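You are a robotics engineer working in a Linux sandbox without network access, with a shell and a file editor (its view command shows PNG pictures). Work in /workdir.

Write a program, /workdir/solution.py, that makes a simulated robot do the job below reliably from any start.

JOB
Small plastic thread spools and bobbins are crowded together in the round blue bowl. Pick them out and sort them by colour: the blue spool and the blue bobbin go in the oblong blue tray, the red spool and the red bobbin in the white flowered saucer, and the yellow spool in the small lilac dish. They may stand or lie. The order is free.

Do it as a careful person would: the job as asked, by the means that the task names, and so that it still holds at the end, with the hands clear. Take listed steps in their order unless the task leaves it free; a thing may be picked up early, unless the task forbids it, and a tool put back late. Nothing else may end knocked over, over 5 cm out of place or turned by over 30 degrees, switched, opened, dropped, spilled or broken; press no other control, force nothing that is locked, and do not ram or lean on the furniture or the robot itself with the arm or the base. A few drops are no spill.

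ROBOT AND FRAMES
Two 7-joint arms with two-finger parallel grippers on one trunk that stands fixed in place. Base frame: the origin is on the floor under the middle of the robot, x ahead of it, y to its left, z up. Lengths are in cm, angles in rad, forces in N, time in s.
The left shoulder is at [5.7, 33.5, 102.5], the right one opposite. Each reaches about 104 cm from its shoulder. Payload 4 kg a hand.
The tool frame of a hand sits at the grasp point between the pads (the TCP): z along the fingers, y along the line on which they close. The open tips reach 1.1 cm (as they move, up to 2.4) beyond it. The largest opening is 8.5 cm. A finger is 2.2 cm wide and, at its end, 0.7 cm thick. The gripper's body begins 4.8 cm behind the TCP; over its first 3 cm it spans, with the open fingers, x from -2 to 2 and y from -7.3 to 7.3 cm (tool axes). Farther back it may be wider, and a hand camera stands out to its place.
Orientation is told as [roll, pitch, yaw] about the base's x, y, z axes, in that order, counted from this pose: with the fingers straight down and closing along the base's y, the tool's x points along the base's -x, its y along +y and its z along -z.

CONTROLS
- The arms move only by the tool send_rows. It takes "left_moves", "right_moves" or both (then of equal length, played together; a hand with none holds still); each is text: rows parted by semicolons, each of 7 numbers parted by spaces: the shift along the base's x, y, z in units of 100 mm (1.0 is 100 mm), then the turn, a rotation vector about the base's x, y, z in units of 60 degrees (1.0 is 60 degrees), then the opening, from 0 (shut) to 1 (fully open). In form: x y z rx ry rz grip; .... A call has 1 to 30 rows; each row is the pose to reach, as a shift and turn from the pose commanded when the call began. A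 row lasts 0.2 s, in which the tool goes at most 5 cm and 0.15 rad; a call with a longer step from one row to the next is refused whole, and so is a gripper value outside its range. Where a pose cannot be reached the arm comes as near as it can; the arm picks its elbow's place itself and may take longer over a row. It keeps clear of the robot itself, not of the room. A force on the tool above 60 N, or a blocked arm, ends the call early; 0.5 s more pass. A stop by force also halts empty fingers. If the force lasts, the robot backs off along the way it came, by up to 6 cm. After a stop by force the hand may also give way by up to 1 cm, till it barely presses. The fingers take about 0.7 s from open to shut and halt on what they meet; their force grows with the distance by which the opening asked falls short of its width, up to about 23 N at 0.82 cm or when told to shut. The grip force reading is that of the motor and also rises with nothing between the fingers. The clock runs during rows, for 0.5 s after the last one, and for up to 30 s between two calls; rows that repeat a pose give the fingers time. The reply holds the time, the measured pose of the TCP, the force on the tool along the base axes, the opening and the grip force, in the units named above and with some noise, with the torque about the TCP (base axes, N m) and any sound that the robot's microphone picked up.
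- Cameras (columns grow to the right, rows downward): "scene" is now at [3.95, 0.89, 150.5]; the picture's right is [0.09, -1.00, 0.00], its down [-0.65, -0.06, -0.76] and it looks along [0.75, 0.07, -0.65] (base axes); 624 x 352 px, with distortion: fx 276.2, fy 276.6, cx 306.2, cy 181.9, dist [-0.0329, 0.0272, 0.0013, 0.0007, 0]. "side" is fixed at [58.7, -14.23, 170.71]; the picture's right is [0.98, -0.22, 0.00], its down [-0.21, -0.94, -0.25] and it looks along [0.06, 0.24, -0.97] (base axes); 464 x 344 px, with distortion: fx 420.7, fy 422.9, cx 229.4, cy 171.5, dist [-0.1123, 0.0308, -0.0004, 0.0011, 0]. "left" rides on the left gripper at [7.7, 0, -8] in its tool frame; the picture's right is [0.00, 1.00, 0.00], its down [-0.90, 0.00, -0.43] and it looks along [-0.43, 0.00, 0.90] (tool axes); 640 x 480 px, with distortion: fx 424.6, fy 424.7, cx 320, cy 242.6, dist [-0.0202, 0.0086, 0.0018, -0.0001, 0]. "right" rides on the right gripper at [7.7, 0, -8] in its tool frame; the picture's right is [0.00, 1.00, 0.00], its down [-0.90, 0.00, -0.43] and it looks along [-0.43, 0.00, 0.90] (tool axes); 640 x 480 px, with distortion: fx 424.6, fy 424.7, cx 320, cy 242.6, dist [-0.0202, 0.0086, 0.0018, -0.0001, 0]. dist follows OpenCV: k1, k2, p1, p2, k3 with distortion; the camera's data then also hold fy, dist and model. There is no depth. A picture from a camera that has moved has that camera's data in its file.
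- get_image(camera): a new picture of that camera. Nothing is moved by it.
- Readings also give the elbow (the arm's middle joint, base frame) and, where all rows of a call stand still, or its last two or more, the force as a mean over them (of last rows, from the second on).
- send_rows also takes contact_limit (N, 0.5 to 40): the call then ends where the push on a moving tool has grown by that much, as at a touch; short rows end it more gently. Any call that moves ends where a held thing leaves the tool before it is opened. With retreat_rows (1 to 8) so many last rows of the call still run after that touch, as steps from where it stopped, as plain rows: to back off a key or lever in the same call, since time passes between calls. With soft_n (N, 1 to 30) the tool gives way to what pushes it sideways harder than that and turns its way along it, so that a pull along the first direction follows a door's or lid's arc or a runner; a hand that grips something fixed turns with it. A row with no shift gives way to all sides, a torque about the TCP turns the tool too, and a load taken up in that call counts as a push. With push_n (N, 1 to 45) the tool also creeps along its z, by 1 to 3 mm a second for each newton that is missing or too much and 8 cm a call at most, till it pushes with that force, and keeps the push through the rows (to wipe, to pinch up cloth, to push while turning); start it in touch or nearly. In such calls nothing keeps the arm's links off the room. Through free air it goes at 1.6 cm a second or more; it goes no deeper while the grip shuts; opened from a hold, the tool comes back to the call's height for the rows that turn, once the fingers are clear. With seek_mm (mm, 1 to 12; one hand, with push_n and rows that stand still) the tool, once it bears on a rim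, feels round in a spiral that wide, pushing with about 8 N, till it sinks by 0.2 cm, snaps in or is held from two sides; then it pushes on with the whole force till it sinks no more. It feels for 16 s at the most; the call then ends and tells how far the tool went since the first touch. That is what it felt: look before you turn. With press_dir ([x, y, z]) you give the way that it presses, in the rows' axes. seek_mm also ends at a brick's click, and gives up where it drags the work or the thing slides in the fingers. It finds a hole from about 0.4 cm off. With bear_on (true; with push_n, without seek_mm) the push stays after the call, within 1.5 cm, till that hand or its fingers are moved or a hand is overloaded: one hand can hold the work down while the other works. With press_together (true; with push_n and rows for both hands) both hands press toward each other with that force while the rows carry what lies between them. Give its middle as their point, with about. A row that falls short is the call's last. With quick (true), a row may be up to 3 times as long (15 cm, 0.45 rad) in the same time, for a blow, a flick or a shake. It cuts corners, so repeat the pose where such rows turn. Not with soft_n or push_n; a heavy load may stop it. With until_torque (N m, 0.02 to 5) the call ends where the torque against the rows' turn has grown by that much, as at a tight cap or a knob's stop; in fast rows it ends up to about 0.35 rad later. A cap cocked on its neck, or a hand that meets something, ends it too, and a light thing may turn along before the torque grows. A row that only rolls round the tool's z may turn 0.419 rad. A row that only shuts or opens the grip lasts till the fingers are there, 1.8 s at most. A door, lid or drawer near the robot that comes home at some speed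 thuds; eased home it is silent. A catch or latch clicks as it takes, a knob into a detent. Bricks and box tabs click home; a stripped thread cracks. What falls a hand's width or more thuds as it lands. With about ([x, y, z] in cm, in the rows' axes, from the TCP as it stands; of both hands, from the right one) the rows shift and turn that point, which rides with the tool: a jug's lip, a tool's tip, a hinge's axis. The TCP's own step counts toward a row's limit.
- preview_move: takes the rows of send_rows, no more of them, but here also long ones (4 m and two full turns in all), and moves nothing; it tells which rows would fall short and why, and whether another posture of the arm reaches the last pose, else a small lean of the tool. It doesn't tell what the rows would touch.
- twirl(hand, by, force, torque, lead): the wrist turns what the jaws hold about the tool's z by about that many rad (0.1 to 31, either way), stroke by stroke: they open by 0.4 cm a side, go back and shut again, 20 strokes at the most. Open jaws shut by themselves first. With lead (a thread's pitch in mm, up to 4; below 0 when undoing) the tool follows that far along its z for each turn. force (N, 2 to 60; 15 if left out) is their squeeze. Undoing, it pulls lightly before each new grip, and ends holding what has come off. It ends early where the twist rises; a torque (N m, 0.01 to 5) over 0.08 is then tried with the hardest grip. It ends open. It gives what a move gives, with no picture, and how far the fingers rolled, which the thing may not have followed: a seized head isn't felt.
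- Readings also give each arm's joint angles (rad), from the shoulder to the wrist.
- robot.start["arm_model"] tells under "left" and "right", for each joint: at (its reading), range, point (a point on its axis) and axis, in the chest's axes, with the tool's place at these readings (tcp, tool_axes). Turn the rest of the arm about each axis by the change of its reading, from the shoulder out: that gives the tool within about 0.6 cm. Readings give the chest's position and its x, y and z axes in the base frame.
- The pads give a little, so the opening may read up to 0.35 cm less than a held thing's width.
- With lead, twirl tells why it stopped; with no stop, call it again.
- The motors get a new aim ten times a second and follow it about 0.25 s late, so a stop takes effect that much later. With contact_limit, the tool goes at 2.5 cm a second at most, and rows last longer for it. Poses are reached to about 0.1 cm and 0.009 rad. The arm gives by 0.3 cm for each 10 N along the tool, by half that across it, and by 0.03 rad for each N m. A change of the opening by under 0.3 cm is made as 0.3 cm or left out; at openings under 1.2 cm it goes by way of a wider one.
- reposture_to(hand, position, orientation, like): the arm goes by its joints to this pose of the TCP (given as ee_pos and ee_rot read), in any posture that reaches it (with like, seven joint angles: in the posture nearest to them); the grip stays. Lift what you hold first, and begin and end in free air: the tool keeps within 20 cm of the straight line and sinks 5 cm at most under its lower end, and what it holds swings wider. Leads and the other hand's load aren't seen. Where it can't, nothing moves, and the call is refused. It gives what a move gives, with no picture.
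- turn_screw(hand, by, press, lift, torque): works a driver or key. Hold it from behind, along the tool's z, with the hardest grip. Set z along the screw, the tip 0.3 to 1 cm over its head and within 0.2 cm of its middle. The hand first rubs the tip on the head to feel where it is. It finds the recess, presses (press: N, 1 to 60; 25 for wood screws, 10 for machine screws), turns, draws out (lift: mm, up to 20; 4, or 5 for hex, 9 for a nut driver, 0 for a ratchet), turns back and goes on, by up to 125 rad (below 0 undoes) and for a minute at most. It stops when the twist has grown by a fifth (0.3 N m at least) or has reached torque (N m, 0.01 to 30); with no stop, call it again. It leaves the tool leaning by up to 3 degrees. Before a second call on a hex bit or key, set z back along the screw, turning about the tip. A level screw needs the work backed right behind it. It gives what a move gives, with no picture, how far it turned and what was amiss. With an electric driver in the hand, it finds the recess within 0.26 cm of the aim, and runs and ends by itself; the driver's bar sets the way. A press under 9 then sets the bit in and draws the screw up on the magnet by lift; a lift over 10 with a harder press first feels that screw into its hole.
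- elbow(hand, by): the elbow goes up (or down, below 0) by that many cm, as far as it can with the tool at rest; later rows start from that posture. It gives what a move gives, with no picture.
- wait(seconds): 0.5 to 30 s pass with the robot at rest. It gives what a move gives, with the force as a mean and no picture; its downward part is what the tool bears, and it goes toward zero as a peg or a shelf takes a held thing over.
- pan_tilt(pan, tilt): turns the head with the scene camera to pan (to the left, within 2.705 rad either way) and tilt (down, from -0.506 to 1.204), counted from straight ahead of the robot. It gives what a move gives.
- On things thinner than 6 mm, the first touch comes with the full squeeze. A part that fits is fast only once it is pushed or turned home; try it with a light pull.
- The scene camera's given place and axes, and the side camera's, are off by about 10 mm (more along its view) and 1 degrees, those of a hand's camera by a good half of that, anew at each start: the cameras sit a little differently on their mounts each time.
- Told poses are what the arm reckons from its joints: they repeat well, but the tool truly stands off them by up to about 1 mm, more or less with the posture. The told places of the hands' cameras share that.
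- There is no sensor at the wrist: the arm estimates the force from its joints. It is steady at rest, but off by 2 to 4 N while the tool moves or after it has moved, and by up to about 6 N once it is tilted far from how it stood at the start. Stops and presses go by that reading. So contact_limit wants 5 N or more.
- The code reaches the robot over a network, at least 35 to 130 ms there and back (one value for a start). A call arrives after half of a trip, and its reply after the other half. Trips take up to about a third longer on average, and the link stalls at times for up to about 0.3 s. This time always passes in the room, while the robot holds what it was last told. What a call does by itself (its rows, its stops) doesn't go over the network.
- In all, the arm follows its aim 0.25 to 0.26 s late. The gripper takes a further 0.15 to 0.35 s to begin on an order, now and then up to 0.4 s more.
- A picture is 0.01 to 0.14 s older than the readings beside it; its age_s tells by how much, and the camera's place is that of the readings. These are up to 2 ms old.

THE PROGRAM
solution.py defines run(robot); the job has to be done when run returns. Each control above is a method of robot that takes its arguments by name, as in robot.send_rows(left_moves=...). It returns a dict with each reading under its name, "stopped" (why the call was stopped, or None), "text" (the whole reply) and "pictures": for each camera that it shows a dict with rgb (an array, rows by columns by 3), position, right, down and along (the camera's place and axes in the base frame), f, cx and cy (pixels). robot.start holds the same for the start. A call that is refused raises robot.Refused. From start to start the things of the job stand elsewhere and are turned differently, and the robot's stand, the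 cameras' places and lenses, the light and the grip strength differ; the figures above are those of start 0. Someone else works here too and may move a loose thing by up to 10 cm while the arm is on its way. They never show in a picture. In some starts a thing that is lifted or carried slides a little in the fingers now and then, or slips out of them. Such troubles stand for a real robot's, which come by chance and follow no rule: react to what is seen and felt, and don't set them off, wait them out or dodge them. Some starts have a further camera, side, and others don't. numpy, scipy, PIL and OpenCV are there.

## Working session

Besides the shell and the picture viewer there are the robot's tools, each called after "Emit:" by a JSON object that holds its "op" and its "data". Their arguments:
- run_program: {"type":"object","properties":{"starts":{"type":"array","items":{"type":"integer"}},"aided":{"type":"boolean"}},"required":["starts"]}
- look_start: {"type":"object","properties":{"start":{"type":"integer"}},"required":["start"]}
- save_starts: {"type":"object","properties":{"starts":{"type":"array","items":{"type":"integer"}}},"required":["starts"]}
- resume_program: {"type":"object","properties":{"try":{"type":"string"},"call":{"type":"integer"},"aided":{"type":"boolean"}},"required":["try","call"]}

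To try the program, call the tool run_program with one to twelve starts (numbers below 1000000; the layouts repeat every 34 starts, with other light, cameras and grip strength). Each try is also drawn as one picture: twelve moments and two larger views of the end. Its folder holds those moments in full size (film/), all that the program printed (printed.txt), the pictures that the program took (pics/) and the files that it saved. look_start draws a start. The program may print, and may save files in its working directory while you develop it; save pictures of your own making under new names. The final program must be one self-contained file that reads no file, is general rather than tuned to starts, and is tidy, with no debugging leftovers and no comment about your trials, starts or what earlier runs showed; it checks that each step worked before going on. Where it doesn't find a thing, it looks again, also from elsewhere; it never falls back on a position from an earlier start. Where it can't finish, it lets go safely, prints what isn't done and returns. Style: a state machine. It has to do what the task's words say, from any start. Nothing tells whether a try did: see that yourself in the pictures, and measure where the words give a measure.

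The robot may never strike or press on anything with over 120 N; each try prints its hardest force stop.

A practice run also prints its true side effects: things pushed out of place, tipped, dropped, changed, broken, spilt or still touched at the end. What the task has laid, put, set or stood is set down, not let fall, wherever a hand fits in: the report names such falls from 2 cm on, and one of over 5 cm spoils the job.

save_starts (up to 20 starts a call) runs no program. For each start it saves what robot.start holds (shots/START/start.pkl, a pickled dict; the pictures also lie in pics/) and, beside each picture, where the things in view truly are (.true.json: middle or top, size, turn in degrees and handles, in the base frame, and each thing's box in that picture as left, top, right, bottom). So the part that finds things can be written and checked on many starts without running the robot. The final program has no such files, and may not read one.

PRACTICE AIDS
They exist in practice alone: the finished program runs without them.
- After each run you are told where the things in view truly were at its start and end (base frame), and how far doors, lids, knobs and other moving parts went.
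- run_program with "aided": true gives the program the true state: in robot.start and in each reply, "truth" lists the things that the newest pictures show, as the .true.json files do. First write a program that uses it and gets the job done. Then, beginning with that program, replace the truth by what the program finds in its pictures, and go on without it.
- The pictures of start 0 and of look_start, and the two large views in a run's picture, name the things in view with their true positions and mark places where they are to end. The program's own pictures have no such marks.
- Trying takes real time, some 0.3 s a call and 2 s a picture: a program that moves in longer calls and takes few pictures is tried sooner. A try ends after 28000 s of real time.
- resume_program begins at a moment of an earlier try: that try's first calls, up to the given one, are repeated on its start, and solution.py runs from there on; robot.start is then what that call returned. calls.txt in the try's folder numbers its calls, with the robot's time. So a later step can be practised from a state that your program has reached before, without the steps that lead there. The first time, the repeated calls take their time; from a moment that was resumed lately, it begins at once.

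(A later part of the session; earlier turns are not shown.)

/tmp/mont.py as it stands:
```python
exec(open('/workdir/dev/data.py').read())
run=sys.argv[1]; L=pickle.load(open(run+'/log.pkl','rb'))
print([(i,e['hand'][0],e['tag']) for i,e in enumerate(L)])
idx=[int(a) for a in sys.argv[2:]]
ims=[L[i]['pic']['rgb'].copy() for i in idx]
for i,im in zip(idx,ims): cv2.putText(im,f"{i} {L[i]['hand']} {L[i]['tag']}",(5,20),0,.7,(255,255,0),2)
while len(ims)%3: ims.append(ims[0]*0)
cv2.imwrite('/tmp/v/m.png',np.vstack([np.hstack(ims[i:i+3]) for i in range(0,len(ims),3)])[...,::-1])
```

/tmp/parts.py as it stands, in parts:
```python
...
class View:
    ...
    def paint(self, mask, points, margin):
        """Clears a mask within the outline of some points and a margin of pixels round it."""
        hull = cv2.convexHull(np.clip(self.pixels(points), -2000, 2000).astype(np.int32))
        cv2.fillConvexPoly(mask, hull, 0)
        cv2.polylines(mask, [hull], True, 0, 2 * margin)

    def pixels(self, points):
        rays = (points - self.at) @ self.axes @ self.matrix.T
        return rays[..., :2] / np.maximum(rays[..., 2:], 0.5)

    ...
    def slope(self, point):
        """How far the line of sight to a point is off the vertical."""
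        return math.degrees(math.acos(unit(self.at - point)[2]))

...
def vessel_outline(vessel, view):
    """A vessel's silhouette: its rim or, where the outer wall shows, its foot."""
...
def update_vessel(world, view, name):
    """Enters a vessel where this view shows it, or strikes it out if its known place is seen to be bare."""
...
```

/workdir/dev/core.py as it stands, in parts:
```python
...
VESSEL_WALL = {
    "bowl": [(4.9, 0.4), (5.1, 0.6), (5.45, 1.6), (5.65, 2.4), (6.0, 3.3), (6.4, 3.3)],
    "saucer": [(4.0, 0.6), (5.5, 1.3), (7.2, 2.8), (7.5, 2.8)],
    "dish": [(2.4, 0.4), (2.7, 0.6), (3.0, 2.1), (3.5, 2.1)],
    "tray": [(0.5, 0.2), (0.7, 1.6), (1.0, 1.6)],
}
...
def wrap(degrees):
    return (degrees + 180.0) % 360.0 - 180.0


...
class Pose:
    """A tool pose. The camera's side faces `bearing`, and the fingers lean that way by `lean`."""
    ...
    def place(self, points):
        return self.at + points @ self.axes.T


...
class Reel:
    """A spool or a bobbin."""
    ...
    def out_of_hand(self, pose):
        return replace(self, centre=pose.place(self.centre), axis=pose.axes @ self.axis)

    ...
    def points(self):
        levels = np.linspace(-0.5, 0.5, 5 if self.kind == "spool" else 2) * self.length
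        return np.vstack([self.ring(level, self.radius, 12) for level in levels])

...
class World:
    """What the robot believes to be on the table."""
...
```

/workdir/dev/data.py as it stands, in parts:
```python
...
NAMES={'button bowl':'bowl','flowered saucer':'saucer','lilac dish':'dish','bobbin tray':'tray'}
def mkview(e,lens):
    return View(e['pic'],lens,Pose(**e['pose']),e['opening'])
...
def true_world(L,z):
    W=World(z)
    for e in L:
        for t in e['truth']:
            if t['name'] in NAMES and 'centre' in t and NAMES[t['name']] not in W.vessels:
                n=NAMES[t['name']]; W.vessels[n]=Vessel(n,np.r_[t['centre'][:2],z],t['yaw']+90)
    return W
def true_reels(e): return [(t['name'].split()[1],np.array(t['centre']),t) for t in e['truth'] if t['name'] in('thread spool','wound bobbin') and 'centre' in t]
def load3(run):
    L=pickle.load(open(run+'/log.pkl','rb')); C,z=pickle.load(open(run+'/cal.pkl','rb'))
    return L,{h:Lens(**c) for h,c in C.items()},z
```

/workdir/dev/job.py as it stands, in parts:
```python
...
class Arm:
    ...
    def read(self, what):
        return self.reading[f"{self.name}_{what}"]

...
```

Emit:
{"op": "run_program", "data": {"starts": [11,10,12,14,15,16,17,18,19,20,21,22], "aided": true}}

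```text
start 11: the program ran to its end; ended at 226 s after 116 calls; force stops 0; side effects: none; picture: runs/009_start11/film.png
truly, at the start (base frame, cm): thread spool middle [64.4, -2.9, 78.1], turned -90.0 degrees; bobbin tray top [70.4, -26.9, 75.2], turned 21.0 degrees; thread spool middle [64.4, 2.5, 78.1], turned -90.0 degrees; pin saucer top [64.2, 18.5, 75.6], turned -94.0 degrees; thread spool middle [66.7, -0.2, 78.1], turned -90.0 degrees; lilac dish top [77.0, -5.2, 75.4], turned -90.0 degrees; wound bobbin middle [61.5, -1.8, 76.0], turned -90.0 degrees; wound bobbin middle [61.5, 1.4, 76.0], turned -90.0 degrees; flowered saucer middle [64.2, 18.5, 76.4], turned -94.0 degrees; bobbin tray middle [70.4, -26.9, 75.8], turned 21.0 degrees; button bowl middle [64.0, -0.2, 76.7], turned -90.0 degrees; lilac dish middle [77.0, -5.2, 76.1], turned -90.0 degrees; thread spool middle [77.5, 9.8, 77.7], turned -90.0 degrees
truly, at the end (base frame, cm): thread spool middle [71.5, -29.2, 78.1], turned -155.0 degrees; bobbin tray top [70.4, -26.9, 75.2], turned 21.0 degrees; thread spool middle [64.4, 20.3, 78.4], turned -34.0 degrees; pin saucer top [64.2, 18.5, 75.6], turned -94.0 degrees; thread spool middle [77.1, -5.3, 78.1], turned -69.0 degrees; lilac dish top [77.0, -5.2, 75.4], turned -90.0 degrees; wound bobbin middle [69.6, -24.5, 76.0], turned 174.0 degrees; wound bobbin middle [64.3, 16.7, 76.2], turned -131.0 degrees; bobbin tray middle [70.4, -26.9, 75.8], turned 21.0 degrees; flowered saucer middle [64.2, 18.5, 76.4], turned -94.0 degrees
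All five are sorted.

start 10: the program ran to its end; ended at 227 s after 118 calls; force stops 0; side effects: none; picture: runs/009_start10/film.png
truly, at the start (base frame, cm): thread spool middle [69.4, -7.9, 78.1], turned -90.0 degrees; bobbin tray top [72.2, -24.6, 75.2], turned 55.0 degrees; thread spool middle [69.4, -2.5, 78.1], turned -90.0 degrees; pin saucer top [75.5, 20.9, 75.6], turned 113.0 degrees; thread spool middle [71.7, -5.2, 78.1], turned -90.0 degrees; lilac dish top [82.0, -10.2, 75.4], turned -90.0 degrees; wound bobbin middle [66.5, -6.8, 76.0], turned -90.0 degrees; wound bobbin middle [66.5, -3.6, 76.0], turned -90.0 degrees; flowered saucer middle [75.5, 20.9, 76.4], turned 113.0 degrees; bobbin tray middle [72.2, -24.6, 75.8], turned 55.0 degrees; button bowl middle [69.0, -5.2, 76.7], turned -90.0 degrees; thread spool middle [82.5, 4.8, 77.7], turned -90.0 degrees
truly, at the end (base frame, cm): thread spool middle [72.7, -26.4, 78.1], turned -152.0 degrees; bobbin tray top [72.2, -24.6, 75.2], turned 55.0 degrees; thread spool middle [75.6, 22.7, 78.4], turned -30.0 degrees; pin saucer top [75.5, 20.9, 75.6], turned 113.0 degrees; thread spool middle [82.1, -10.2, 78.1], turned -73.0 degrees; lilac dish top [82.0, -10.2, 75.4], turned -90.0 degrees; wound bobbin middle [69.5, -22.8, 76.0], turned -155.0 degrees; wound bobbin middle [74.3, 19.6, 76.2], turned 20.0 degrees; bobbin tray middle [72.2, -24.6, 75.8], turned 55.0 degrees; flowered saucer middle [75.5, 20.9, 76.4], turned 113.0 degrees
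All five are sorted.

start 12: the program ran to its end; ended at 272 s after 147 calls; force stops 0; side effects: none; picture: runs/009_start12/film.png
truly, at the start (base frame, cm): thread spool middle [74.4, -2.9, 78.1], turned -90.0 degrees; bobbin tray top [76.0, -14.7, 75.2], turned 172.0 degrees; thread spool middle [74.4, 2.5, 78.1], turned -90.0 degrees; pin saucer top [80.1, 27.8, 75.6], turned -9.0 degrees; thread spool middle [76.7, -0.2, 78.1], turned -90.0 degrees; lilac dish top [87.0, -5.2, 75.4], turned -90.0 degrees; wound bobbin middle [71.5, -1.8, 76.0], turned -90.0 degrees; wound bobbin middle [71.5, 1.4, 76.0], turned -90.0 degrees; bobbin tray middle [76.0, -14.7, 75.8], turned 172.0 degrees; button bowl middle [74.0, -0.2, 76.7], turned -90.0 degrees; flowered saucer middle [80.1, 27.8, 76.4], turned -9.0 degrees
truly, at the end (base frame, cm): thread spool middle [77.1, -16.2, 78.1], turned -137.0 degrees; bobbin tray top [76.0, -14.7, 75.2], turned 172.0 degrees; thread spool middle [80.3, 29.8, 78.4], turned -32.0 degrees; pin saucer top [80.1, 27.8, 75.6], turned -10.0 degrees; thread spool middle [87.1, -5.2, 78.1], turned -71.0 degrees; lilac dish top [87.0, -5.2, 75.4], turned -90.0 degrees; wound bobbin middle [75.0, -13.4, 76.0], turned -147.0 degrees; wound bobbin middle [78.8, 26.6, 76.2], turned -57.0 degrees; flowered saucer middle [80.1, 27.8, 76.4], turned -10.0 degrees
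All five are sorted.

start 14: the program ran to its end; ended at 245 s after 131 calls; force stops 0; side effects: none; picture: runs/009_start14/film.png
truly, at the start (base frame, cm): thread spool middle [69.4, -2.9, 78.1], turned -90.0 degrees; bobbin tray top [78.1, -17.3, 75.2], turned 73.0 degrees; thread spool middle [69.4, 2.5, 78.1], turned -90.0 degrees; pin saucer top [74.0, 27.9, 75.6], turned 160.0 degrees; thread spool middle [71.7, -0.2, 78.1], turned -90.0 degrees; lilac dish top [82.0, -5.2, 75.4], turned -90.0 degrees; wound bobbin middle [66.5, -1.8, 76.0], turned -90.0 degrees; wound bobbin middle [66.5, 1.4, 76.0], turned -90.0 degrees; flowered saucer middle [74.0, 27.9, 76.4], turned 160.0 degrees; button bowl middle [69.0, -0.2, 76.7], turned -90.0 degrees; bobbin tray middle [78.1, -17.3, 75.8], turned 73.0 degrees; thread spool middle [82.5, 9.8, 77.7], turned -90.0 degrees; lilac dish middle [82.0, -5.2, 76.1], turned -90.0 degrees
truly, at the end (base frame, cm): thread spool middle [79.0, -18.7, 78.1], turned -139.0 degrees; bobbin tray top [78.1, -17.3, 75.2], turned 73.0 degrees; thread spool middle [74.1, 29.8, 78.4], turned -25.0 degrees; pin saucer top [74.0, 27.9, 75.6], turned 160.0 degrees; thread spool middle [82.0, -5.3, 78.1], turned -70.0 degrees; lilac dish top [82.0, -5.2, 75.4], turned -90.0 degrees; wound bobbin middle [75.8, -16.6, 76.0], turned -135.0 degrees; wound bobbin middle [74.1, 26.0, 76.2], turned -175.0 degrees; flowered saucer middle [74.0, 27.9, 76.4], turned 160.0 degrees
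All five are sorted.

start 15: the program ran to its end; ended at 223 s after 117 calls; force stops 0; side effects: none; picture: runs/009_start15/film.png
truly, at the start (base frame, cm): thread spool middle [74.4, -2.9, 78.1], turned -90.0 degrees; bobbin tray top [81.0, -18.6, 75.2], turned 70.0 degrees; thread spool middle [74.4, 2.5, 78.1], turned -90.0 degrees; pin saucer top [74.2, 21.5, 75.6], turned 173.0 degrees; thread spool middle [76.7, -0.2, 78.1], turned -90.0 degrees; lilac dish top [87.0, -5.2, 75.4], turned -90.0 degrees; wound bobbin middle [71.5, -1.8, 76.0], turned -90.0 degrees; wound bobbin middle [71.5, 1.4, 76.0], turned -90.0 degrees; flowered saucer middle [74.2, 21.5, 76.4], turned 173.0 degrees; button bowl middle [74.0, -0.2, 76.7], turned -90.0 degrees
truly, at the end (base frame, cm): thread spool middle [81.9, -20.5, 78.1], turned -142.0 degrees; bobbin tray top [81.0, -18.6, 75.2], turned 70.0 degrees; thread spool middle [74.2, 23.3, 78.4], turned -38.0 degrees; pin saucer top [74.2, 21.5, 75.6], turned 173.0 degrees; thread spool middle [87.0, -5.4, 78.1], turned -71.0 degrees; lilac dish top [87.0, -5.2, 75.4], turned -90.0 degrees; wound bobbin middle [78.8, -18.0, 76.0], turned -137.0 degrees; wound bobbin middle [74.1, 19.4, 76.2], turned -114.0 degrees; flowered saucer middle [74.2, 21.5, 76.4], turned 173.0 degrees
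All five are sorted.

start 16: the program ran to its end; ended at 210 s after 112 calls; force stops 0; side effects: none; picture: runs/009_start16/film.png
truly, at the start (base frame, cm): thread spool middle [64.4, 2.1, 78.1], turned -90.0 degrees; bobbin tray top [73.3, -8.4, 75.2], turned 75.0 degrees; thread spool middle [64.4, 7.5, 78.1], turned -90.0 degrees; pin saucer top [63.3, 28.9, 75.6], turned -104.0 degrees; thread spool middle [66.7, 4.8, 78.1], turned -90.0 degrees; lilac dish top [75.5, 2.1, 75.4], turned -78.0 degrees; wound bobbin middle [61.5, 3.2, 76.0], turned -90.0 degrees; wound bobbin middle [61.5, 6.4, 76.0], turned -90.0 degrees; bobbin tray middle [73.3, -8.4, 75.8], turned 75.0 degrees; button bowl middle [64.0, 4.8, 76.7], turned -90.0 degrees; lilac dish middle [75.5, 2.1, 76.1], turned -78.0 degrees; flowered saucer middle [63.3, 28.9, 76.4], turned -104.0 degrees
truly, at the end (base frame, cm): thread spool middle [75.2, -10.2, 78.1], turned -132.0 degrees; bobbin tray top [73.3, -8.4, 75.2], turned 75.0 degrees; thread spool middle [63.3, 30.6, 78.4], turned -32.0 degrees; pin saucer top [63.3, 28.9, 75.6], turned -104.0 degrees; thread spool middle [75.4, 1.9, 78.1], turned -114.0 degrees; lilac dish top [75.5, 2.1, 75.4], turned -78.0 degrees; wound bobbin middle [71.0, -7.9, 76.0], turned -127.0 degrees; wound bobbin middle [63.1, 26.7, 76.2], turned -137.0 degrees; flowered saucer middle [63.3, 28.9, 76.4], turned -104.0 degrees
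All five are sorted.

start 17: the program ran to its end; ended at 236 s after 118 calls; force stops 0; side effects: none; picture: runs/009_start17/film.png
truly, at the start (base frame, cm): thread spool middle [74.4, -2.9, 78.1], turned -90.0 degrees; bobbin tray top [82.4, -18.0, 75.2], turned 176.0 degrees; thread spool middle [74.4, 2.5, 78.1], turned -90.0 degrees; pin saucer top [75.8, 21.0, 75.6], turned -105.0 degrees; thread spool middle [76.7, -0.2, 78.1], turned -90.0 degrees; lilac dish top [87.0, -5.2, 75.4], turned -90.0 degrees; wound bobbin middle [71.5, -1.8, 76.0], turned -90.0 degrees; wound bobbin middle [71.5, 1.4, 76.0], turned -90.0 degrees; flowered saucer middle [75.8, 21.0, 76.4], turned -105.0 degrees; button bowl middle [74.0, -0.2, 76.7], turned -90.0 degrees
truly, at the end (base frame, cm): thread spool middle [82.4, -20.5, 78.1], turned -141.0 degrees; bobbin tray top [82.4, -18.0, 75.2], turned 176.0 degrees; thread spool middle [75.7, 22.6, 78.4], turned -37.0 degrees; pin saucer top [75.8, 21.0, 75.6], turned -105.0 degrees; thread spool middle [87.0, -5.4, 78.1], turned -71.0 degrees; lilac dish top [87.0, -5.2, 75.4], turned -90.0 degrees; wound bobbin middle [81.3, -15.7, 76.0], turned -146.0 degrees; wound bobbin middle [74.4, 19.5, 76.2], turned 36.0 degrees; flowered saucer middle [75.8, 21.0, 76.4], turned -105.0 degrees
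All five are sorted.

start 18: the program ran to its end; ended at 227 s after 116 calls; force stops 0; side effects: none; picture: runs/009_start18/film.png
truly, at the start (base frame, cm): thread spool middle [69.4, -7.9, 78.1], turned -90.0 degrees; bobbin tray top [75.6, -29.2, 75.2], turned -148.0 degrees; thread spool middle [69.4, -2.5, 78.1], turned -90.0 degrees; pin saucer top [71.0, 12.8, 75.6], turned -90.0 degrees; thread spool middle [71.7, -5.2, 78.1], turned -90.0 degrees; lilac dish top [82.5, -14.1, 75.4], turned 177.0 degrees; wound bobbin middle [66.5, -6.8, 76.0], turned -90.0 degrees; wound bobbin middle [66.5, -3.6, 76.0], turned -90.0 degrees; button bowl middle [69.0, -5.2, 76.7], turned -90.0 degrees; bobbin tray middle [75.6, -29.2, 75.8], turned -148.0 degrees; lilac dish middle [82.5, -14.1, 76.1], turned 177.0 degrees; flowered saucer middle [71.0, 12.8, 76.4], turned -90.0 degrees
truly, at the end (base frame, cm): thread spool middle [76.1, -32.0, 78.1], turned -157.0 degrees; bobbin tray top [75.6, -29.2, 75.2], turned -148.0 degrees; thread spool middle [71.1, 14.5, 78.4], turned -37.0 degrees; pin saucer top [71.0, 12.8, 75.6], turned -90.0 degrees; thread spool middle [82.7, -14.3, 78.1], turned -76.0 degrees; lilac dish top [82.5, -14.1, 75.4], turned 178.0 degrees; wound bobbin middle [74.3, -27.1, 76.0], turned -174.0 degrees; wound bobbin middle [71.1, 10.9, 76.2], turned -134.0 degrees; bobbin tray middle [75.6, -29.2, 75.8], turned -148.0 degrees
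All five are sorted.

start 19: the program ran to its end; ended at 236 s after 118 calls; force stops 0; side effects: none; picture: runs/009_start19/film.png
truly, at the start (base frame, cm): thread spool middle [69.4, -2.9, 78.1], turned -90.0 degrees; bobbin tray top [76.5, -16.6, 75.2], turned 164.0 degrees; thread spool middle [69.4, 2.5, 78.1], turned -90.0 degrees; pin saucer top [76.6, 28.0, 75.6], turned 11.0 degrees; thread spool middle [71.7, -0.2, 78.1], turned -90.0 degrees; lilac dish top [82.0, -5.2, 75.4], turned -90.0 degrees; wound bobbin middle [66.5, -1.8, 76.0], turned -90.0 degrees; wound bobbin middle [66.5, 1.4, 76.0], turned -90.0 degrees; button bowl middle [69.0, -0.2, 76.7], turned -90.0 degrees
truly, at the end (base frame, cm): thread spool middle [76.9, -19.6, 78.1], turned -148.0 degrees; bobbin tray top [76.5, -16.6, 75.2], turned 164.0 degrees; thread spool middle [76.4, 29.9, 78.4], turned -24.0 degrees; pin saucer top [76.6, 28.0, 75.6], turned 11.0 degrees; thread spool middle [82.0, -5.2, 78.1], turned -70.0 degrees; lilac dish top [82.0, -5.2, 75.4], turned -90.0 degrees; wound bobbin middle [77.0, -14.1, 76.0], turned -41.0 degrees; wound bobbin middle [77.8, 26.6, 76.2], turned -105.0 degrees; flowered saucer middle [76.6, 28.0, 76.4], turned 11.0 degrees
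All five are sorted.

start 20: the program ran to its end; ended at 231 s after 116 calls; force stops 0; side effects: none; picture: runs/009_start20/film.png
truly, at the start (base frame, cm): thread spool middle [69.4, -2.9, 78.1], turned -90.0 degrees; bobbin tray top [71.8, -22.8, 75.2], turned -120.0 degrees; thread spool middle [69.4, 2.5, 78.1], turned -90.0 degrees; pin saucer top [69.9, 22.1, 75.6], turned 96.0 degrees; thread spool middle [71.7, -0.2, 78.1], turned -90.0 degrees; lilac dish top [82.0, -5.2, 75.4], turned -90.0 degrees; wound bobbin middle [66.5, -1.8, 76.0], turned -90.0 degrees; wound bobbin middle [66.5, 1.4, 76.0], turned -90.0 degrees; flowered saucer middle [69.9, 22.1, 76.4], turned 96.0 degrees; button bowl middle [69.0, -0.2, 76.7], turned -90.0 degrees; bobbin tray middle [71.8, -22.8, 75.8], turned -120.0 degrees
truly, at the end (base frame, cm): thread spool middle [72.1, -24.5, 78.1], turned -152.0 degrees; bobbin tray top [71.8, -22.8, 75.2], turned -120.0 degrees; thread spool middle [70.0, 24.0, 78.4], turned -31.0 degrees; pin saucer top [69.9, 22.1, 75.6], turned 96.0 degrees; thread spool middle [82.1, -5.1, 78.1], turned -70.0 degrees; lilac dish top [82.0, -5.2, 75.4], turned -90.0 degrees; wound bobbin middle [69.0, -21.2, 76.0], turned -152.0 degrees; wound bobbin middle [70.0, 20.2, 76.2], turned -126.0 degrees; flowered saucer middle [69.9, 22.1, 76.4], turned 96.0 degrees; bobbin tray middle [71.8, -22.8, 75.8], turned -120.0 degrees
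All five are sorted.

start 21: the program ran to its end; ended at 223 s after 118 calls; force stops 0; side effects: none; picture: runs/009_start21/film.png
truly, at the start (base frame, cm): thread spool middle [74.4, -2.9, 78.1], turned -90.0 degrees; bobbin tray top [79.0, -20.0, 75.2], turned -151.0 degrees; thread spool middle [74.4, 2.5, 78.1], turned -90.0 degrees; pin saucer top [80.2, 23.4, 75.6], turned -86.0 degrees; thread spool middle [76.7, -0.2, 78.1], turned -90.0 degrees; lilac dish top [87.4, -5.8, 75.4], turned 178.0 degrees; wound bobbin middle [71.5, -1.8, 76.0], turned -90.0 degrees; wound bobbin middle [71.5, 1.4, 76.0], turned -90.0 degrees
truly, at the end (base frame, cm): thread spool middle [80.0, -22.1, 78.1], turned -142.0 degrees; bobbin tray top [79.0, -20.0, 75.2], turned -151.0 degrees; thread spool middle [80.2, 25.5, 78.4], turned -35.0 degrees; pin saucer top [80.2, 23.4, 75.6], turned -86.0 degrees; thread spool middle [87.3, -5.7, 78.1], turned -71.0 degrees; lilac dish top [87.4, -5.8, 75.4], turned 178.0 degrees; wound bobbin middle [78.4, -18.9, 76.0], turned -162.0 degrees; wound bobbin middle [78.9, 22.3, 76.2], turned 13.0 degrees
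All five are sorted.

start 22: the program ran to its end; ended at 234 s after 118 calls; force stops 0; side effects: none; picture: runs/009_start22/film.png
truly, at the start (base frame, cm): thread spool middle [74.4, -2.9, 78.1], turned -90.0 degrees; bobbin tray top [74.5, -19.8, 75.2], turned -88.0 degrees; thread spool middle [74.4, 2.5, 78.1], turned -90.0 degrees; pin saucer top [76.3, 22.9, 75.6], turned 179.0 degrees; thread spool middle [76.7, -0.2, 78.1], turned -90.0 degrees; lilac dish top [87.0, -5.2, 75.4], turned -90.0 degrees; wound bobbin middle [71.5, -1.8, 76.0], turned -90.0 degrees; wound bobbin middle [71.5, 1.4, 76.0], turned -90.0 degrees; bobbin tray middle [74.5, -19.8, 75.8], turned -88.0 degrees; flowered saucer middle [76.3, 22.9, 76.4], turned 179.0 degrees; button bowl middle [74.0, -0.2, 76.7], turned -90.0 degrees
truly, at the end (base frame, cm): thread spool middle [74.7, -21.1, 78.1], turned -141.0 degrees; bobbin tray top [74.5, -19.8, 75.2], turned -88.0 degrees; thread spool middle [76.4, 24.7, 78.4], turned -36.0 degrees; pin saucer top [76.3, 22.9, 75.6], turned 179.0 degrees; thread spool middle [87.0, -5.3, 78.1], turned -71.0 degrees; lilac dish top [87.0, -5.2, 75.4], turned -90.0 degrees; wound bobbin middle [71.4, -19.9, 76.0], turned -122.0 degrees; wound bobbin middle [75.1, 21.6, 76.2], turned 21.0 degrees; flowered saucer middle [76.3, 22.9, 76.4], turned 179.0 degrees; bobbin tray middle [74.5, -19.8, 75.8], turned -88.0 degrees
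All five are sorted.
```

```bash
cat > /tmp/dist.py <<'E'
exec(open('/workdir/dev/data.py').read())
for run in sys.argv[1:]:
    L,lens,z=load3(run); T=open(run+'/trace.txt').read().split('\n')
    st=Counter(l.split()[0] for l in T if l and l[0]!=' ')
    print(os.path.basename(run),'z',round(z,2),{k:v for k,v in st.items() if k not in('choose','survey') and v!=5})
    seen={}
    for i,e in enumerate(L):
        if not e['truth']: continue
        for t in e['truth']:
            if t['name'] in NAMES and 'centre' in t:
                c=np.array(t['centre'])
                if t['name'] in seen and np.linalg.norm(seen[t['name']]-c)>0.15: print('    moved',i,e['tag'],t['name'],(c-seen[t['name']]))
                seen[t['name']]=c
        if e['held']:
            P=Pose(**e['pose']); k,c,a=e['held']
            TT=[(cc-P.place(c),t) for kk,cc,t in true_reels(e) if kk==k]
            if not TT: continue
            d,t=min(TT,key=lambda x:np.linalg.norm(x[0]))
            if np.linalg.norm(d)>0.28 or t['tilt']>3: print('    held',i,e['tag'],k,'off (world)',d,'(tool)',d@P.axes,'tilt',t['tilt'])
    for l in T:
        if 'stopped' in l and 'as much as was asked' not in l or "['" in l: print('   ',l[:20],l[l.find(' q ')+38:][:200])
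E
cd /workdir; python3 /tmp/dist.py runs/009_*
```

```text
009_start10 z 75.1 {'inspect': 1, 'check': 1}
009_start11 z 75.02 {'check': 1}
009_start12 z 74.98 {'approach': 8, 'hover': 7, 'descend': 7, 'grasp': 7, 'lift': 6, 'carry': 6, 'verify': 6, 'inspect': 1, 'step_back': 1, 'put_back': 1, 'search': 1, 'check': 1}
    held 32 carry bobbin off (world) [0.07 0.04 0.12] (tool) [ 0.11  0.02 -0.1 ] tilt 8
009_start14 z 75.02 {'approach': 7, 'hover': 6, 'descend': 6, 'grasp': 6, 'inspect': 2, 'check': 1}
    held 18 carry spool off (world) [-0.08 -0.03  0.31] (tool) [-0.05  0.03 -0.32] tilt 0
009_start15 z 74.89 {'inspect': 1, 'check': 1}
    held 17 lift spool off (world) [-0.03  0.24  0.21] (tool) [-0.16 -0.1  -0.25] tilt 0
    held 28 carry bobbin off (world) [0.01 0.21 0.13] (tool) [-0.2  -0.03 -0.14] tilt 8
009_start16 z 74.92 {'check': 1}
009_start17 z 75.03 {'inspect': 1, 'check': 1}
    held 28 carry bobbin off (world) [-0.06 -0.1  -0.1 ] (tool) [-0.12 -0.01  0.1 ] tilt 8
    held 34 carry bobbin off (world) [0.   0.04 0.05] (tool) [ 0.01 -0.04 -0.05] tilt 9
009_start18 z 74.99 {'check': 1}
    held 23 carry spool off (world) [-0.29  0.03  0.06] (tool) [-0.24 -0.1  -0.15] tilt 0
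009_start19 z 74.91 {'inspect': 1, 'check': 1}
    held 28 carry bobbin off (world) [0.12 0.06 0.14] (tool) [ 0.01 -0.13 -0.14] tilt 8
    held 34 carry bobbin off (world) [0.08 0.28 0.15] (tool) [ 0.32  0.01 -0.08] tilt 8
009_start20 z 74.93 {'check': 1}
009_start21 z 74.82 {'inspect': 1, 'check': 1}
    held 13 carry spool off (world) [-0.06 -0.17  0.25] (tool) [-0.02  0.16 -0.26] tilt 0
    held 28 carry bobbin off (world) [0.06 0.2  0.2 ] (tool) [ 0.24 -0.08 -0.15] tilt 9
    held 34 carry bobbin off (world) [ 0.12 -0.23  0.16] (tool) [ 0.28  0.06 -0.1 ] tilt 8
009_start22 z 74.99 {'inspect': 1, 'check': 1}
```

```bash
cd /workdir; cat > /tmp/tr.sh <<'E'
#!/bin/bash
# brief trace: tr.sh run from to
grep -v -e cpu $1/trace.txt | sed -e 's/ q \[[^]]*\]//' -e "s/the force on the tool changed by as much as was asked.*/CONTACT/" -e "s/[(),']//g" | awk '{ if ($1=="W"||$1=="V") { if (last[$1]==$0) next; last[$1]=$0 } print }' | cut -c1-${4:-190} | sed -n "${2:-1},${3:-1000}p"
E
chmod +x /tmp/tr.sh; /tmp/tr.sh runs/009_start12 | grep -v '^      V' | sed -n '30,260p' | awk '/bobbin red saucer/{f=1} f' | head -120
```

```text
approach bobbin red saucer left
    154.3 send left pos [68.22 2.95 87.41] open 8.53 F [0.6 0.4 0.0]  
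    pic 25
      W s green [87.5 9.9 77.7] | b blue [71.5 -1.7 76.0] | s blue [77.2 -16.2 77.9] | s red [80.3 29.9 78.3] | b red [71.5 1.5 76.0] | s yellow [87.1 -5.2 78.1]
hover bobbin red saucer left
    156.9 send left pos [71.24 1.96 84.38] open 2.93 F [1.8 -0.6 -0.4]  
    pic 26
      G [71.25  1.9  78.1 ] b-40 l5 r0 o2.9 c0.32
descend bobbin red saucer left
    160.4 send left pos [71.16 1.89 77.99] open 2.93 F [1.8 0.4 1.3]  
grasp bobbin red saucer left
    162.0 send left pos [71.18 1.9 78.02] open 0.0 F [1.2 0.1 1.5]  
    163.8 send left pos [71.21 1.9 78.11] open 2.88 F [1.0 0.3 0.8]  
    165.4 send left pos [71.21 1.89 84.42] open 2.88 F [1.7 0.6 0.6]  
choose bobbin red saucer left
approach bobbin red saucer left
    167.6 send left pos [68.24 3.06 87.46] open 8.53 F [0.9 1.1 -0.8]  
    pic 27
      W s green [87.5 9.9 77.7] | b blue [71.5 -1.7 76.0] | s blue [77.2 -16.2 77.9] | s red [80.3 29.9 78.3] | s yellow [87.1 -5.2 78.1] | b None [77.1 0.0 76.0]
choose bobbin red saucer left
inspect bobbin red saucer left
    171.4 send left pos [62.96 8.74 84.88] open 8.53 F [1.0 1.3 -0.4]  
    pic 28
      W s green [87.5 9.9 77.7] | b blue [71.5 -1.7 76.0] | s blue [77.2 -16.2 77.9] | s red [80.3 29.9 78.3] | s yellow [87.1 -5.2 78.1] | b red [77.1 0.0 76.0]
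choose bobbin red saucer left
approach bobbin red saucer left
    174.4 send left pos [73.83 1.55 87.42] open 8.53 F [1.1 1.5 0.2]  
    pic 29
hover bobbin red saucer left
    176.8 send left pos [76.26 0.05 84.41] open 2.95 F [1.2 0.4 0.5]  
    pic 30
      W s green [87.5 9.9 77.7] | b blue [71.5 -1.7 76.0] | s blue [77.2 -16.2 77.9] | s red [80.3 29.9 78.3] | s yellow [87.0 -5.1 78.1] | b red [77.1 0.0 76.0]
      G [7.634e+01 3.000e-02 7.824e+01] b-0 l20 r0 o2.9 c0.75
descend bobbin red saucer left
    180.6 send left pos [76.25 0.09 78.17] open 2.95 F [1.0 -0.2 2.0]  
grasp bobbin red saucer left
    182.3 send left pos [76.29 0.04 78.19] open 2.04 F [2.2 0.0 2.2]  
      H [-0.02  0.    2.4 ] [-0.34 -0.    0.94] {red: 247}
lift bobbin red saucer left
    183.9 send left pos [76.3 0.02 82.31] open 2.04 F [1.1 1.0 -0.5]  
    pic 31
      W s green [87.5 9.9 77.7] | b blue [71.5 -1.7 76.0] | s blue [77.2 -16.2 77.9] | s red [80.3 29.9 78.3] | s yellow [87.0 -5.1 78.1]
      H [-0.02  0.    2.4 ] [-0.34 -0.    0.94] {red: 272}
carry bobbin red saucer left
    188.7 send left pos [78.36 26.25 82.53] open 2.04 F [0.8 0.9 -0.2]  
    pic 32
      R [78.39 26.21 78.66] b39 l12 o3.2 c0.73
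      H [-0.02  0.    2.4 ] [-0.34 -0.    0.94] {red: 272}
set_down bobbin red saucer left
    190.8 send left pos [78.37 26.21 79.55] open 2.04 F [0.9 0.5 -0.1]  
    193.1 send left pos [78.35 26.2 78.62] open 2.04 F [2.2 0.9 1.9] stopped in row 8 left hand: CONTACT
    194.7 send left pos [78.34 26.2 78.59] open 3.23 F [2.4 1.0 1.3]  
    196.1 send left pos [78.34 26.18 84.45] open 3.23 F [1.2 -0.6 -1.0]  
verify bobbin red saucer left
    198.5 send left pos [75.16 26.81 87.52] open 8.53 F [0.7 0.5 0.7]  
    pic 33
      W s green [87.5 9.9 77.7] | b blue [71.5 -1.7 76.0] | s blue [77.2 -16.2 77.9] | s red [80.3 29.9 78.3] | s yellow [87.0 -5.1 78.1] | b red [78.8 26.6 76.2]
choose bobbin red saucer left
    201.7 send left pos [47.95 41.92 103.0] open 8.53 F [2.3 1.3 -0.4]  
approach bobbin blue tray right
    206.3 send right pos [68.36 -3.28 87.55] open 8.53 F [0.8 0.4 -0.1]  
    pic 34
      W s green [87.5 9.9 77.7] | b blue [71.6 -1.7 76.0] | s blue [77.2 -16.2 77.9] | s red [80.3 29.9 78.3] | s yellow [87.0 -5.1 78.1] | b red [78.8 26.6 76.2]
hover bobbin blue tray right
    208.6 send right pos [71.47 -1.81 84.5] open 2.95 F [0.1 1.1 -0.3]  
    pic 35
      W s green [87.5 9.9 77.7] | b blue [71.6 -1.8 76.0] | s blue [77.2 -16.2 77.9] | s red [80.3 29.9 78.3] | s yellow [87.0 -5.1 78.1] | b red [78.8 26.6 76.2]
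      G [71.47 -1.83 78.1 ] b30 l5 r-0 o2.9 c0.54
descend bobbin blue tray right
    212.2 send right pos [71.47 -1.9 78.06] open 2.95 F [0.3 0.4 2.5]  
grasp bobbin blue tray right
    213.8 send right pos [71.47 -1.89 78.1] open 1.96 F [0.5 0.8 2.0]  
      H [-0.07 -0.    2.12] [-0.09 -0.    1.  ] {green: 5 blue: 451}
lift bobbin blue tray right
    215.4 send right pos [71.45 -1.85 82.24] open 1.96 F [0.5 -0.1 -1.2]  
    pic 36
      W s green [87.5 9.9 77.7] | s blue [77.2 -16.2 77.9] | s red [80.3 29.9 78.3] | s yellow [87.0 -5.1 78.1] | b red [78.8 26.6 76.2]
      H [-0.07 -0.    2.12] [-0.09 -0.    1.  ] {green: 5 blue: 984}
carry bobbin blue tray right
      R [78.39 26.21 78.66] b39 l12 o3.2 c0.73
      H [-0.07 -0.    2.12] [-0.09 -0.    1.  ] {green: 5 blue: 984}
step_back bobbin blue tray right
    217.6 send right pos [66.27 -4.89 82.19] open 1.96 F [1.4 1.8 -0.7]  
    pic 37
      H [-0.07 -0.    2.12] [-0.09 -0.    1.  ] {green: 5 blue: 1441}
put_back bobbin blue tray right
    219.9 send right pos [71.47 -1.88 82.16] open 1.96 F [0.1 -0.9 -0.4]  
    221.9 send right pos [71.47 -1.89 79.04] open 1.96 F [0.3 0.5 2.6]  
    224.4 send right pos [71.57 -1.82 78.11] open 1.96 F [0.7 0.8 2.6] stopped in row 9 right hand: CONTACT
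    226.0 send right pos [71.49 -1.81 78.11] open 2.95 F [1.1 0.7 1.6]  
    227.6 send right pos [71.45 -1.88 84.43] open 2.95 F [2.1 1.2 0.4]  
verify bobbin blue tray right
    229.5 send right pos [68.32 -3.38 87.47] open 8.53 F [2.0 1.5 -0.6]  
    pic 38
      W s green [87.5 9.9 77.7] | s blue [77.2 -16.2 77.9] | s red [80.3 29.9 78.3] | s yellow [87.0 -5.1 78.1] | b red [78.8 26.6 76.2] | b blue [71.6 -1.8 76.0]
choose bobbin blue tray right
search bobbin blue tray right
    231.5 send right pos [65.08 -4.92 94.41] open 8.53 F [2.1 1.1 -0.9]  
    pic 39
      W s green [87.5 9.9 77.7] | s blue [77.2 -16.3 77.9] | s red [80.3 29.9 78.3] | s yellow [87.0 -5.1 78.1] | b red [78.8 26.6 76.2] | b blue [71.6 -1.8 76.0]
choose bobbin blue tray right
approach bobbin blue tray right
    233.7 send right pos [68.27 -3.43 87.42] open 8.53 F [0.7 0.9 0.9]  
    pic 40
hover bobbin blue tray right
    236.1 send right pos [71.38 -1.89 84.47] open 2.95 F [0.0 -0.2 -0.6]  
    pic 41
      G [71.47 -1.82 78.1 ] b30 l5 r-0 o2.9 c0.58
descend bobbin blue tray right
    239.6 send right pos [71.38 -1.9 78.11] open 2.95 F [1.4 -0.1 0.9]  
grasp bobbin blue tray right
    241.2 send right pos [71.38 -1.89 78.13] open 1.96 F [1.2 0.0 0.8]  
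      H [-0.07 -0.    2.12] [-0.09 -0.    1.  ] {green: 5 blue: 1459}
lift bobbin blue tray right
    242.8 send right pos [71.42 -1.88 82.23] open 1.96 F [0.9 -1.0 -1.4]  
    pic 42
      W s green [87.5 9.9 77.7] | s blue [77.2 -16.3 77.9] | s red [80.3 29.9 78.3] | s yellow [87.0 -5.1 78.1] | b red [78.8 26.6 76.2]
      H [-0.07 -0.    2.12] [-0.09 -0.    1.  ] {green: 5 blue: 1891}
carry bobbin blue tray right
    246.4 send right pos [74.95 -13.4 82.19] open 1.96 F [0.8 0.5 0.3]  
```

```bash
cd /workdir; /tmp/tr.sh runs/009_start14 | grep -v '^      V' | awk '/bobbin red saucer/{f=1} f' | head -70
```

```text
approach bobbin red saucer left
    156.4 send left pos [63.49 3.01 87.52] open 8.53 F [-4.1 0.3 -2.1]  
    pic 25
      W s green [82.7 9.9 77.8] | b red [66.6 1.4 76.0] | b None [66.6 -1.8 76.0] | s blue [79.1 -18.7 78.0] | s red [74.3 29.9 78.4] | s yellow [82.2 -5.3 78.2]
hover bobbin red saucer left
    159.2 send left pos [66.7 1.54 84.48] open 2.88 F [-0.8 -0.5 -0.5]  
    pic 26
      W s green [82.7 9.9 77.8] | b red [66.7 1.4 76.0] | b None [66.7 -1.8 76.0] | s blue [79.1 -18.7 78.0] | s red [74.3 29.9 78.4] | s yellow [82.2 -5.3 78.2]
      G [66.81  1.52 78.05] b-50 l0 r0 o2.9 c0.35
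descend bobbin red saucer left
    162.6 send left pos [66.77 1.47 77.95] open 2.88 F [-0.9 1.1 1.5]  
grasp bobbin red saucer left
    164.6 send left pos [66.74 1.48 78.06] open 0.0 F [-0.5 1.0 1.1]  
    166.2 send left pos [66.74 1.48 78.06] open 2.88 F [-0.4 1.0 1.1]  
    167.7 send left pos [66.8 1.5 84.47] open 2.88 F [-3.1 0.0 1.0]  
choose bobbin red saucer left
approach bobbin red saucer left
    170.2 send left pos [63.43 3.08 87.51] open 8.53 F [-1.2 1.4 0.2]  
    pic 27
      W s green [82.7 9.9 77.8] | b None [66.6 -1.8 76.0] | s blue [79.1 -18.7 78.0] | s red [74.3 29.9 78.4] | s yellow [82.2 -5.3 78.2] | b None [71.0 0.5 76.0]
choose bobbin red saucer left
inspect bobbin red saucer left
    172.6 send left pos [73.72 8.03 87.32] open 8.53 F [-1.9 -0.8 2.3]  
    pic 28
      W s green [82.7 9.8 77.8] | b None [66.6 -1.8 76.0] | s blue [79.1 -18.7 78.0] | s red [74.3 29.9 78.4] | s yellow [82.2 -5.3 78.2] | b None [71.0 0.5 76.0]
choose bobbin red saucer left
inspect bobbin red saucer left
    174.9 send left pos [71.65 11.96 88.01] open 8.53 F [-1.1 2.0 -0.4]  
    pic 29
      W s green [82.7 9.8 77.8] | b None [66.6 -1.8 76.0] | s blue [79.1 -18.7 78.0] | s red [74.3 29.9 78.4] | s yellow [82.2 -5.3 78.2] | b red [71.0 0.5 76.0]
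choose bobbin red saucer left
approach bobbin red saucer left
    177.8 send left pos [67.8 2.14 87.52] open 8.53 F [-1.6 0.5 -0.3]  
    pic 30
      W s green [82.7 9.8 77.8] | b blue [66.6 -1.7 76.0] | s blue [79.1 -18.7 78.0] | s red [74.3 29.9 78.4] | s yellow [82.2 -5.3 78.2] | b red [71.0 0.6 76.0]
hover bobbin red saucer left
    180.1 send left pos [70.91 0.56 84.48] open 2.88 F [-1.2 0.9 -0.2]  
    pic 31
      G [70.87  0.57 78.14] b-10 l5 r0 o2.9 c0.90
descend bobbin red saucer left
    183.5 send left pos [70.82 0.56 78.09] open 2.88 F [0.2 0.5 0.6]  
grasp bobbin red saucer left
    185.2 send left pos [70.82 0.56 78.12] open 2.0 F [0.2 0.6 0.9]  
      H [-0.07 -0.    2.12] [-0.09  0.    1.  ] {red: 137}
lift bobbin red saucer left
    186.8 send left pos [70.85 0.56 82.26] open 2.0 F [-0.4 1.1 0.2]  
    pic 32
      W s green [82.7 9.8 77.8] | b blue [66.6 -1.7 76.0] | s blue [79.1 -18.7 78.0] | s red [74.3 29.9 78.4] | s yellow [82.2 -5.3 78.2]
      H [-0.07 -0.    2.12] [-0.09  0.    1.  ] {red: 544}
carry bobbin red saucer left
    191.3 send left pos [74.1 26.14 82.23] open 2.0 F [-0.8 0.1 0.1]  
    pic 33
      R [74.14 26.15 78.34] b-96 l5 o3.2 c0.60
      H [-0.07 -0.    2.12] [-0.09  0.    1.  ] {red: 936}
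set_down bobbin red saucer left
    193.3 send left pos [74.09 26.08 79.23] open 2.0 F [-1.8 -0.9 0.9]  
    195.5 send left pos [74.14 26.08 78.39] open 2.0 F [-0.8 0.9 1.0] stopped in row 8 left hand: CONTACT
    197.2 send left pos [74.14 26.08 78.39] open 3.2 F [-0.5 0.9 0.4]  
    198.8 send left pos [74.11 26.12 84.49] open 3.2 F [0.4 -0.5 0.8]  
verify bobbin red saucer left
    202.6 send left pos [70.5 26.4 87.52] open 8.53 F [-1.7 -0.7 -1.9]  
    pic 34
      W s green [82.7 9.8 77.8] | b blue [66.6 -1.7 76.0] | s blue [79.1 -18.7 78.0] | s red [74.2 29.9 78.4] | s yellow [82.2 -5.3 78.2] | b red [74.2 26.0 76.2]
choose bobbin red saucer left
    205.6 send left pos [47.92 42.05 103.01] open 8.53 F [-2.4 -0.5 -2.4]  
approach bobbin blue tray right
    209.9 send right pos [63.38 -3.53 87.59] open 8.53 F [0.6 -0.2 -0.7]  
    pic 35
      W s green [82.7 9.8 77.8] | b blue [66.7 -1.8 76.0] | s blue [79.1 -18.7 78.0] | s red [74.2 29.9 78.4] | s yellow [82.2 -5.3 78.2] | b red [74.2 26.0 76.2]
hover bobbin blue tray right
```

```bash
cd /workdir; /tmp/tr.sh runs/009_start12 | grep -e '^      V' -e pic | tail -32 | cut -c1-160; python3 /tmp/mont.py runs/009_start12 35 36 37 >/dev/null
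```

```text
    pic 29
      V bowl [73.97 -0.1 74.98] 0 | dish [87.03 -5.16 74.98] 0 | tray [76.23 -13.02 74.98] 82 | saucer [80.11 27.86 74.98] 0
    pic 30
      V bowl [73.97 -0.1 74.98] 0 | dish [87.05 -5.13 74.98] 0 | tray [76.23 -13.02 74.98] 82 | saucer [80.11 27.86 74.98] 0
    pic 31
    pic 32
      V bowl [73.97 -0.1 74.98] 0 | dish [87.05 -5.13 74.98] 0 | tray [76.23 -13.02 74.98] 82 | saucer [80.08 27.89 74.98] 0
    pic 33
      V bowl [73.97 -0.1 74.98] 0 | dish [87.05 -5.13 74.98] 0 | tray [76.23 -13.02 74.98] 82 | saucer [80.11 27.88 74.98] 0
    pic 34
      V bowl [74.04 -0.09 74.98] 0 | dish [87.05 -5.13 74.98] 0 | tray [76.23 -13.02 74.98] 82 | saucer [80.11 27.88 74.98] 0
    pic 35
      V bowl [74.04 -0.17 74.98] 0 | dish [87.05 -5.13 74.98] 0 | saucer [80.11 27.88 74.98] 0
    pic 36
    pic 37
    pic 38
      V bowl [74.04 -0.16 74.98] 0 | dish [87.05 -5.13 74.98] 0 | saucer [80.11 27.88 74.98] 0
    pic 39
      V bowl [74.05 -0.18 74.98] 0 | dish [87.05 -5.13 74.98] 0 | saucer [80.11 27.88 74.98] 0 | tray [76.1 -14.74 74.98] 81
    pic 40
      V bowl [74.04 -0.16 74.98] 0 | dish [87.05 -5.13 74.98] 0 | saucer [80.11 27.88 74.98] 0 | tray [76.1 -14.74 74.98] 81
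    pic 41
      V bowl [74.03 -0.17 74.98] 0 | dish [87.05 -5.13 74.98] 0 | saucer [80.11 27.88 74.98] 0 | tray [76.1 -14.74 74.98] 81
    pic 42
    pic 43
      V bowl [74.03 -0.17 74.98] 0 | dish [87.05 -5.13 74.98] 0 | saucer [80.11 27.88 74.98] 0 | tray [76.07 -14.64 74.98] 82
    pic 44
      V bowl [74.03 -0.17 74.98] 0 | dish [87.05 -5.13 74.98] 0 | saucer [80.11 27.88 74.98] 0 | tray [76.06 -14.61 74.98] 82
    pic 45
    pic 46
    pic 47
      V bowl [74.03 -0.17 74.98] 0 | dish [87.06 -5.17 74.98] 0 | saucer [80.1 27.87 74.98] 0 | tray [76.04 -14.63 74.98] 82
```

View /tmp/v/m.png

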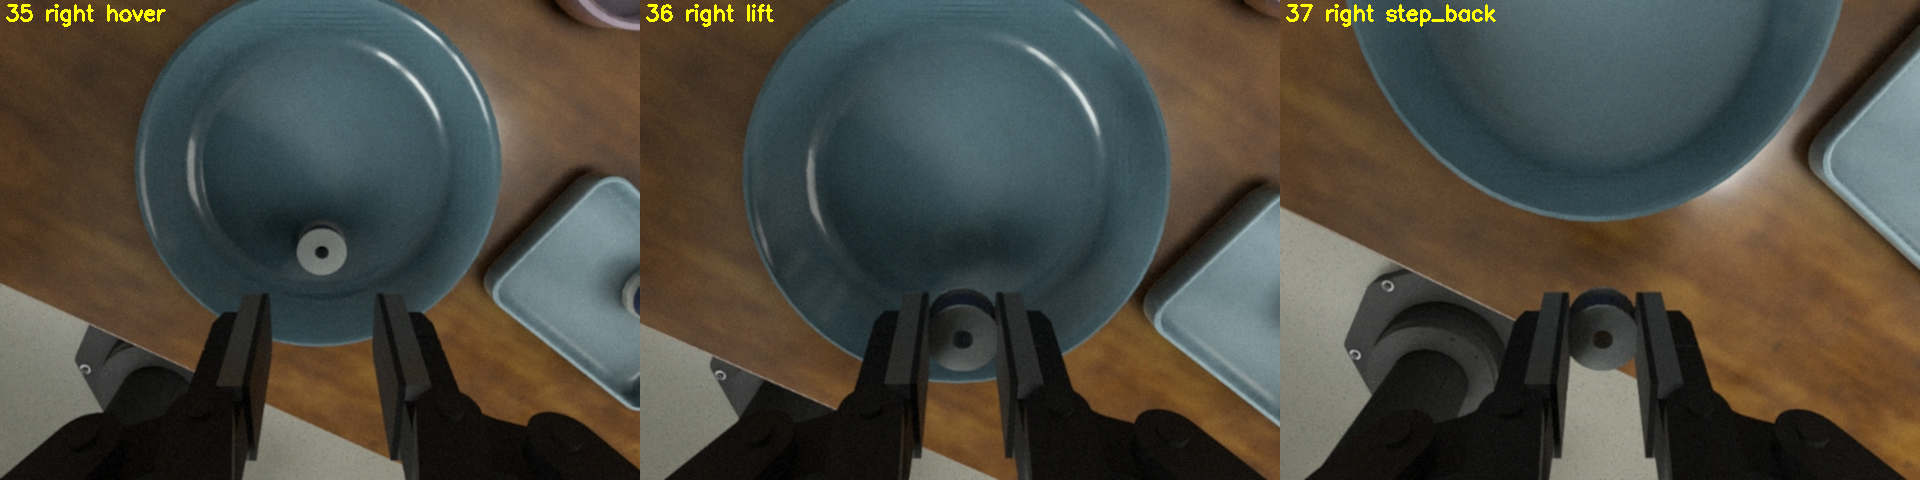

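```bash
cat > /tmp/tv.py <<'E'
exec(open('/workdir/dev/data.py').read())
errs={n:[] for n in VESSEL_WALL}
for run in sys.argv[1:]:
    L,lens,z=load3(run); TW=true_world(L,z); W=World(z)
    order=sorted([i for i,e in enumerate(L) if e['tag']=='survey'],key=lambda i:-L[i]['pic']['position'][2])+[i for i,e in enumerate(L) if e['tag']!='survey']
    for i in order:
        e=L[i]; v=mkview(e,lens[e['hand']])
        if e['held']: v.paint(v.free,Reel(*e['held']).out_of_hand(v.tool).points(),14)
        for n in VESSEL_WALL:
            old=W.vessels.get(n); update_vessel(W,v,n); new=W.vessels.get(n)
            if old and not new: print(os.path.basename(run),i,e['tag'],n,'struck')
            if new and new is not old and n in TW.vessels:
                d=(new.foot-TW.vessels[n].foot)[:2]; dy=wrap(2*(new.yaw-TW.vessels[n].yaw))/2*(n=='tray')
                errs[n].append(np.linalg.norm(d))
                if np.linalg.norm(d)>0.5 or abs(dy)>3: print(os.path.basename(run),i,e['tag'],n,d,round(dy),'slope',round(v.slope(new.foot)))
for n,x in errs.items(): print(n,len(x),np.percentile(x,[50,90,99,100]))
E
cd /workdir; (python3 /tmp/tv.py runs/009_start1[0-5] > /tmp/a.txt &  python3 /tmp/tv.py runs/009_start1[6-9] runs/009_start2* > /tmp/b.txt; wait); cat /tmp/a.txt /tmp/b.txt
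```

```text
009_start12 9 survey tray [0.34 1.03] 0 slope 43
009_start12 29 approach tray [0.23 1.68] 0 slope 30
009_start12 35 hover tray struck
bowl 111 [0.11 0.18 0.25 0.27]
saucer 30 [0.11 0.19 0.24 0.26]
dish 59 [0.16 0.24 0.31 0.31]
tray 36 [0.15 0.28 1.48 1.7 ]
009_start21 0 survey dish struck
bowl 148 [0.16 0.24 0.28 0.3 ]
saucer 44 [0.16 0.26 0.36 0.37]
dish 86 [0.19 0.29 0.43 0.45]
tray 55 [0.21 0.31 0.4  0.43]
```

```bash
cat > /tmp/tv2.py <<'E'
exec(open('/workdir/dev/data.py').read())
ims=[]
for run,i,n in [('runs/009_start12',9,'tray'),('runs/009_start12',29,'tray'),('runs/009_start21',0,'dish')]:
    L,lens,z=load3(run); TW=true_world(L,z); e=L[i]; v=mkview(e,lens[e['hand']])
    W=World(z,{n:TW.vessels[n]}); update_vessel(W,v,n)
    im=np.clip(v.rgb*(0.6+0.4*v.free[...,None]),0,255).astype(np.uint8)
    for V,col in((TW.vessels[n],(0,255,0)),(W.vessels.get(n),(255,0,0))):
        if V:
            for p in v.pixels(vessel_outline(V,v)[0]): cv2.circle(im,tuple(map(int,p)),2,col,-1)
    ims.append(im)
cv2.imwrite('/tmp/v/m.png',np.hstack(ims)[...,::-1])
E
cd /workdir; python3 /tmp/tv2.py
```

```text
(no output)
```

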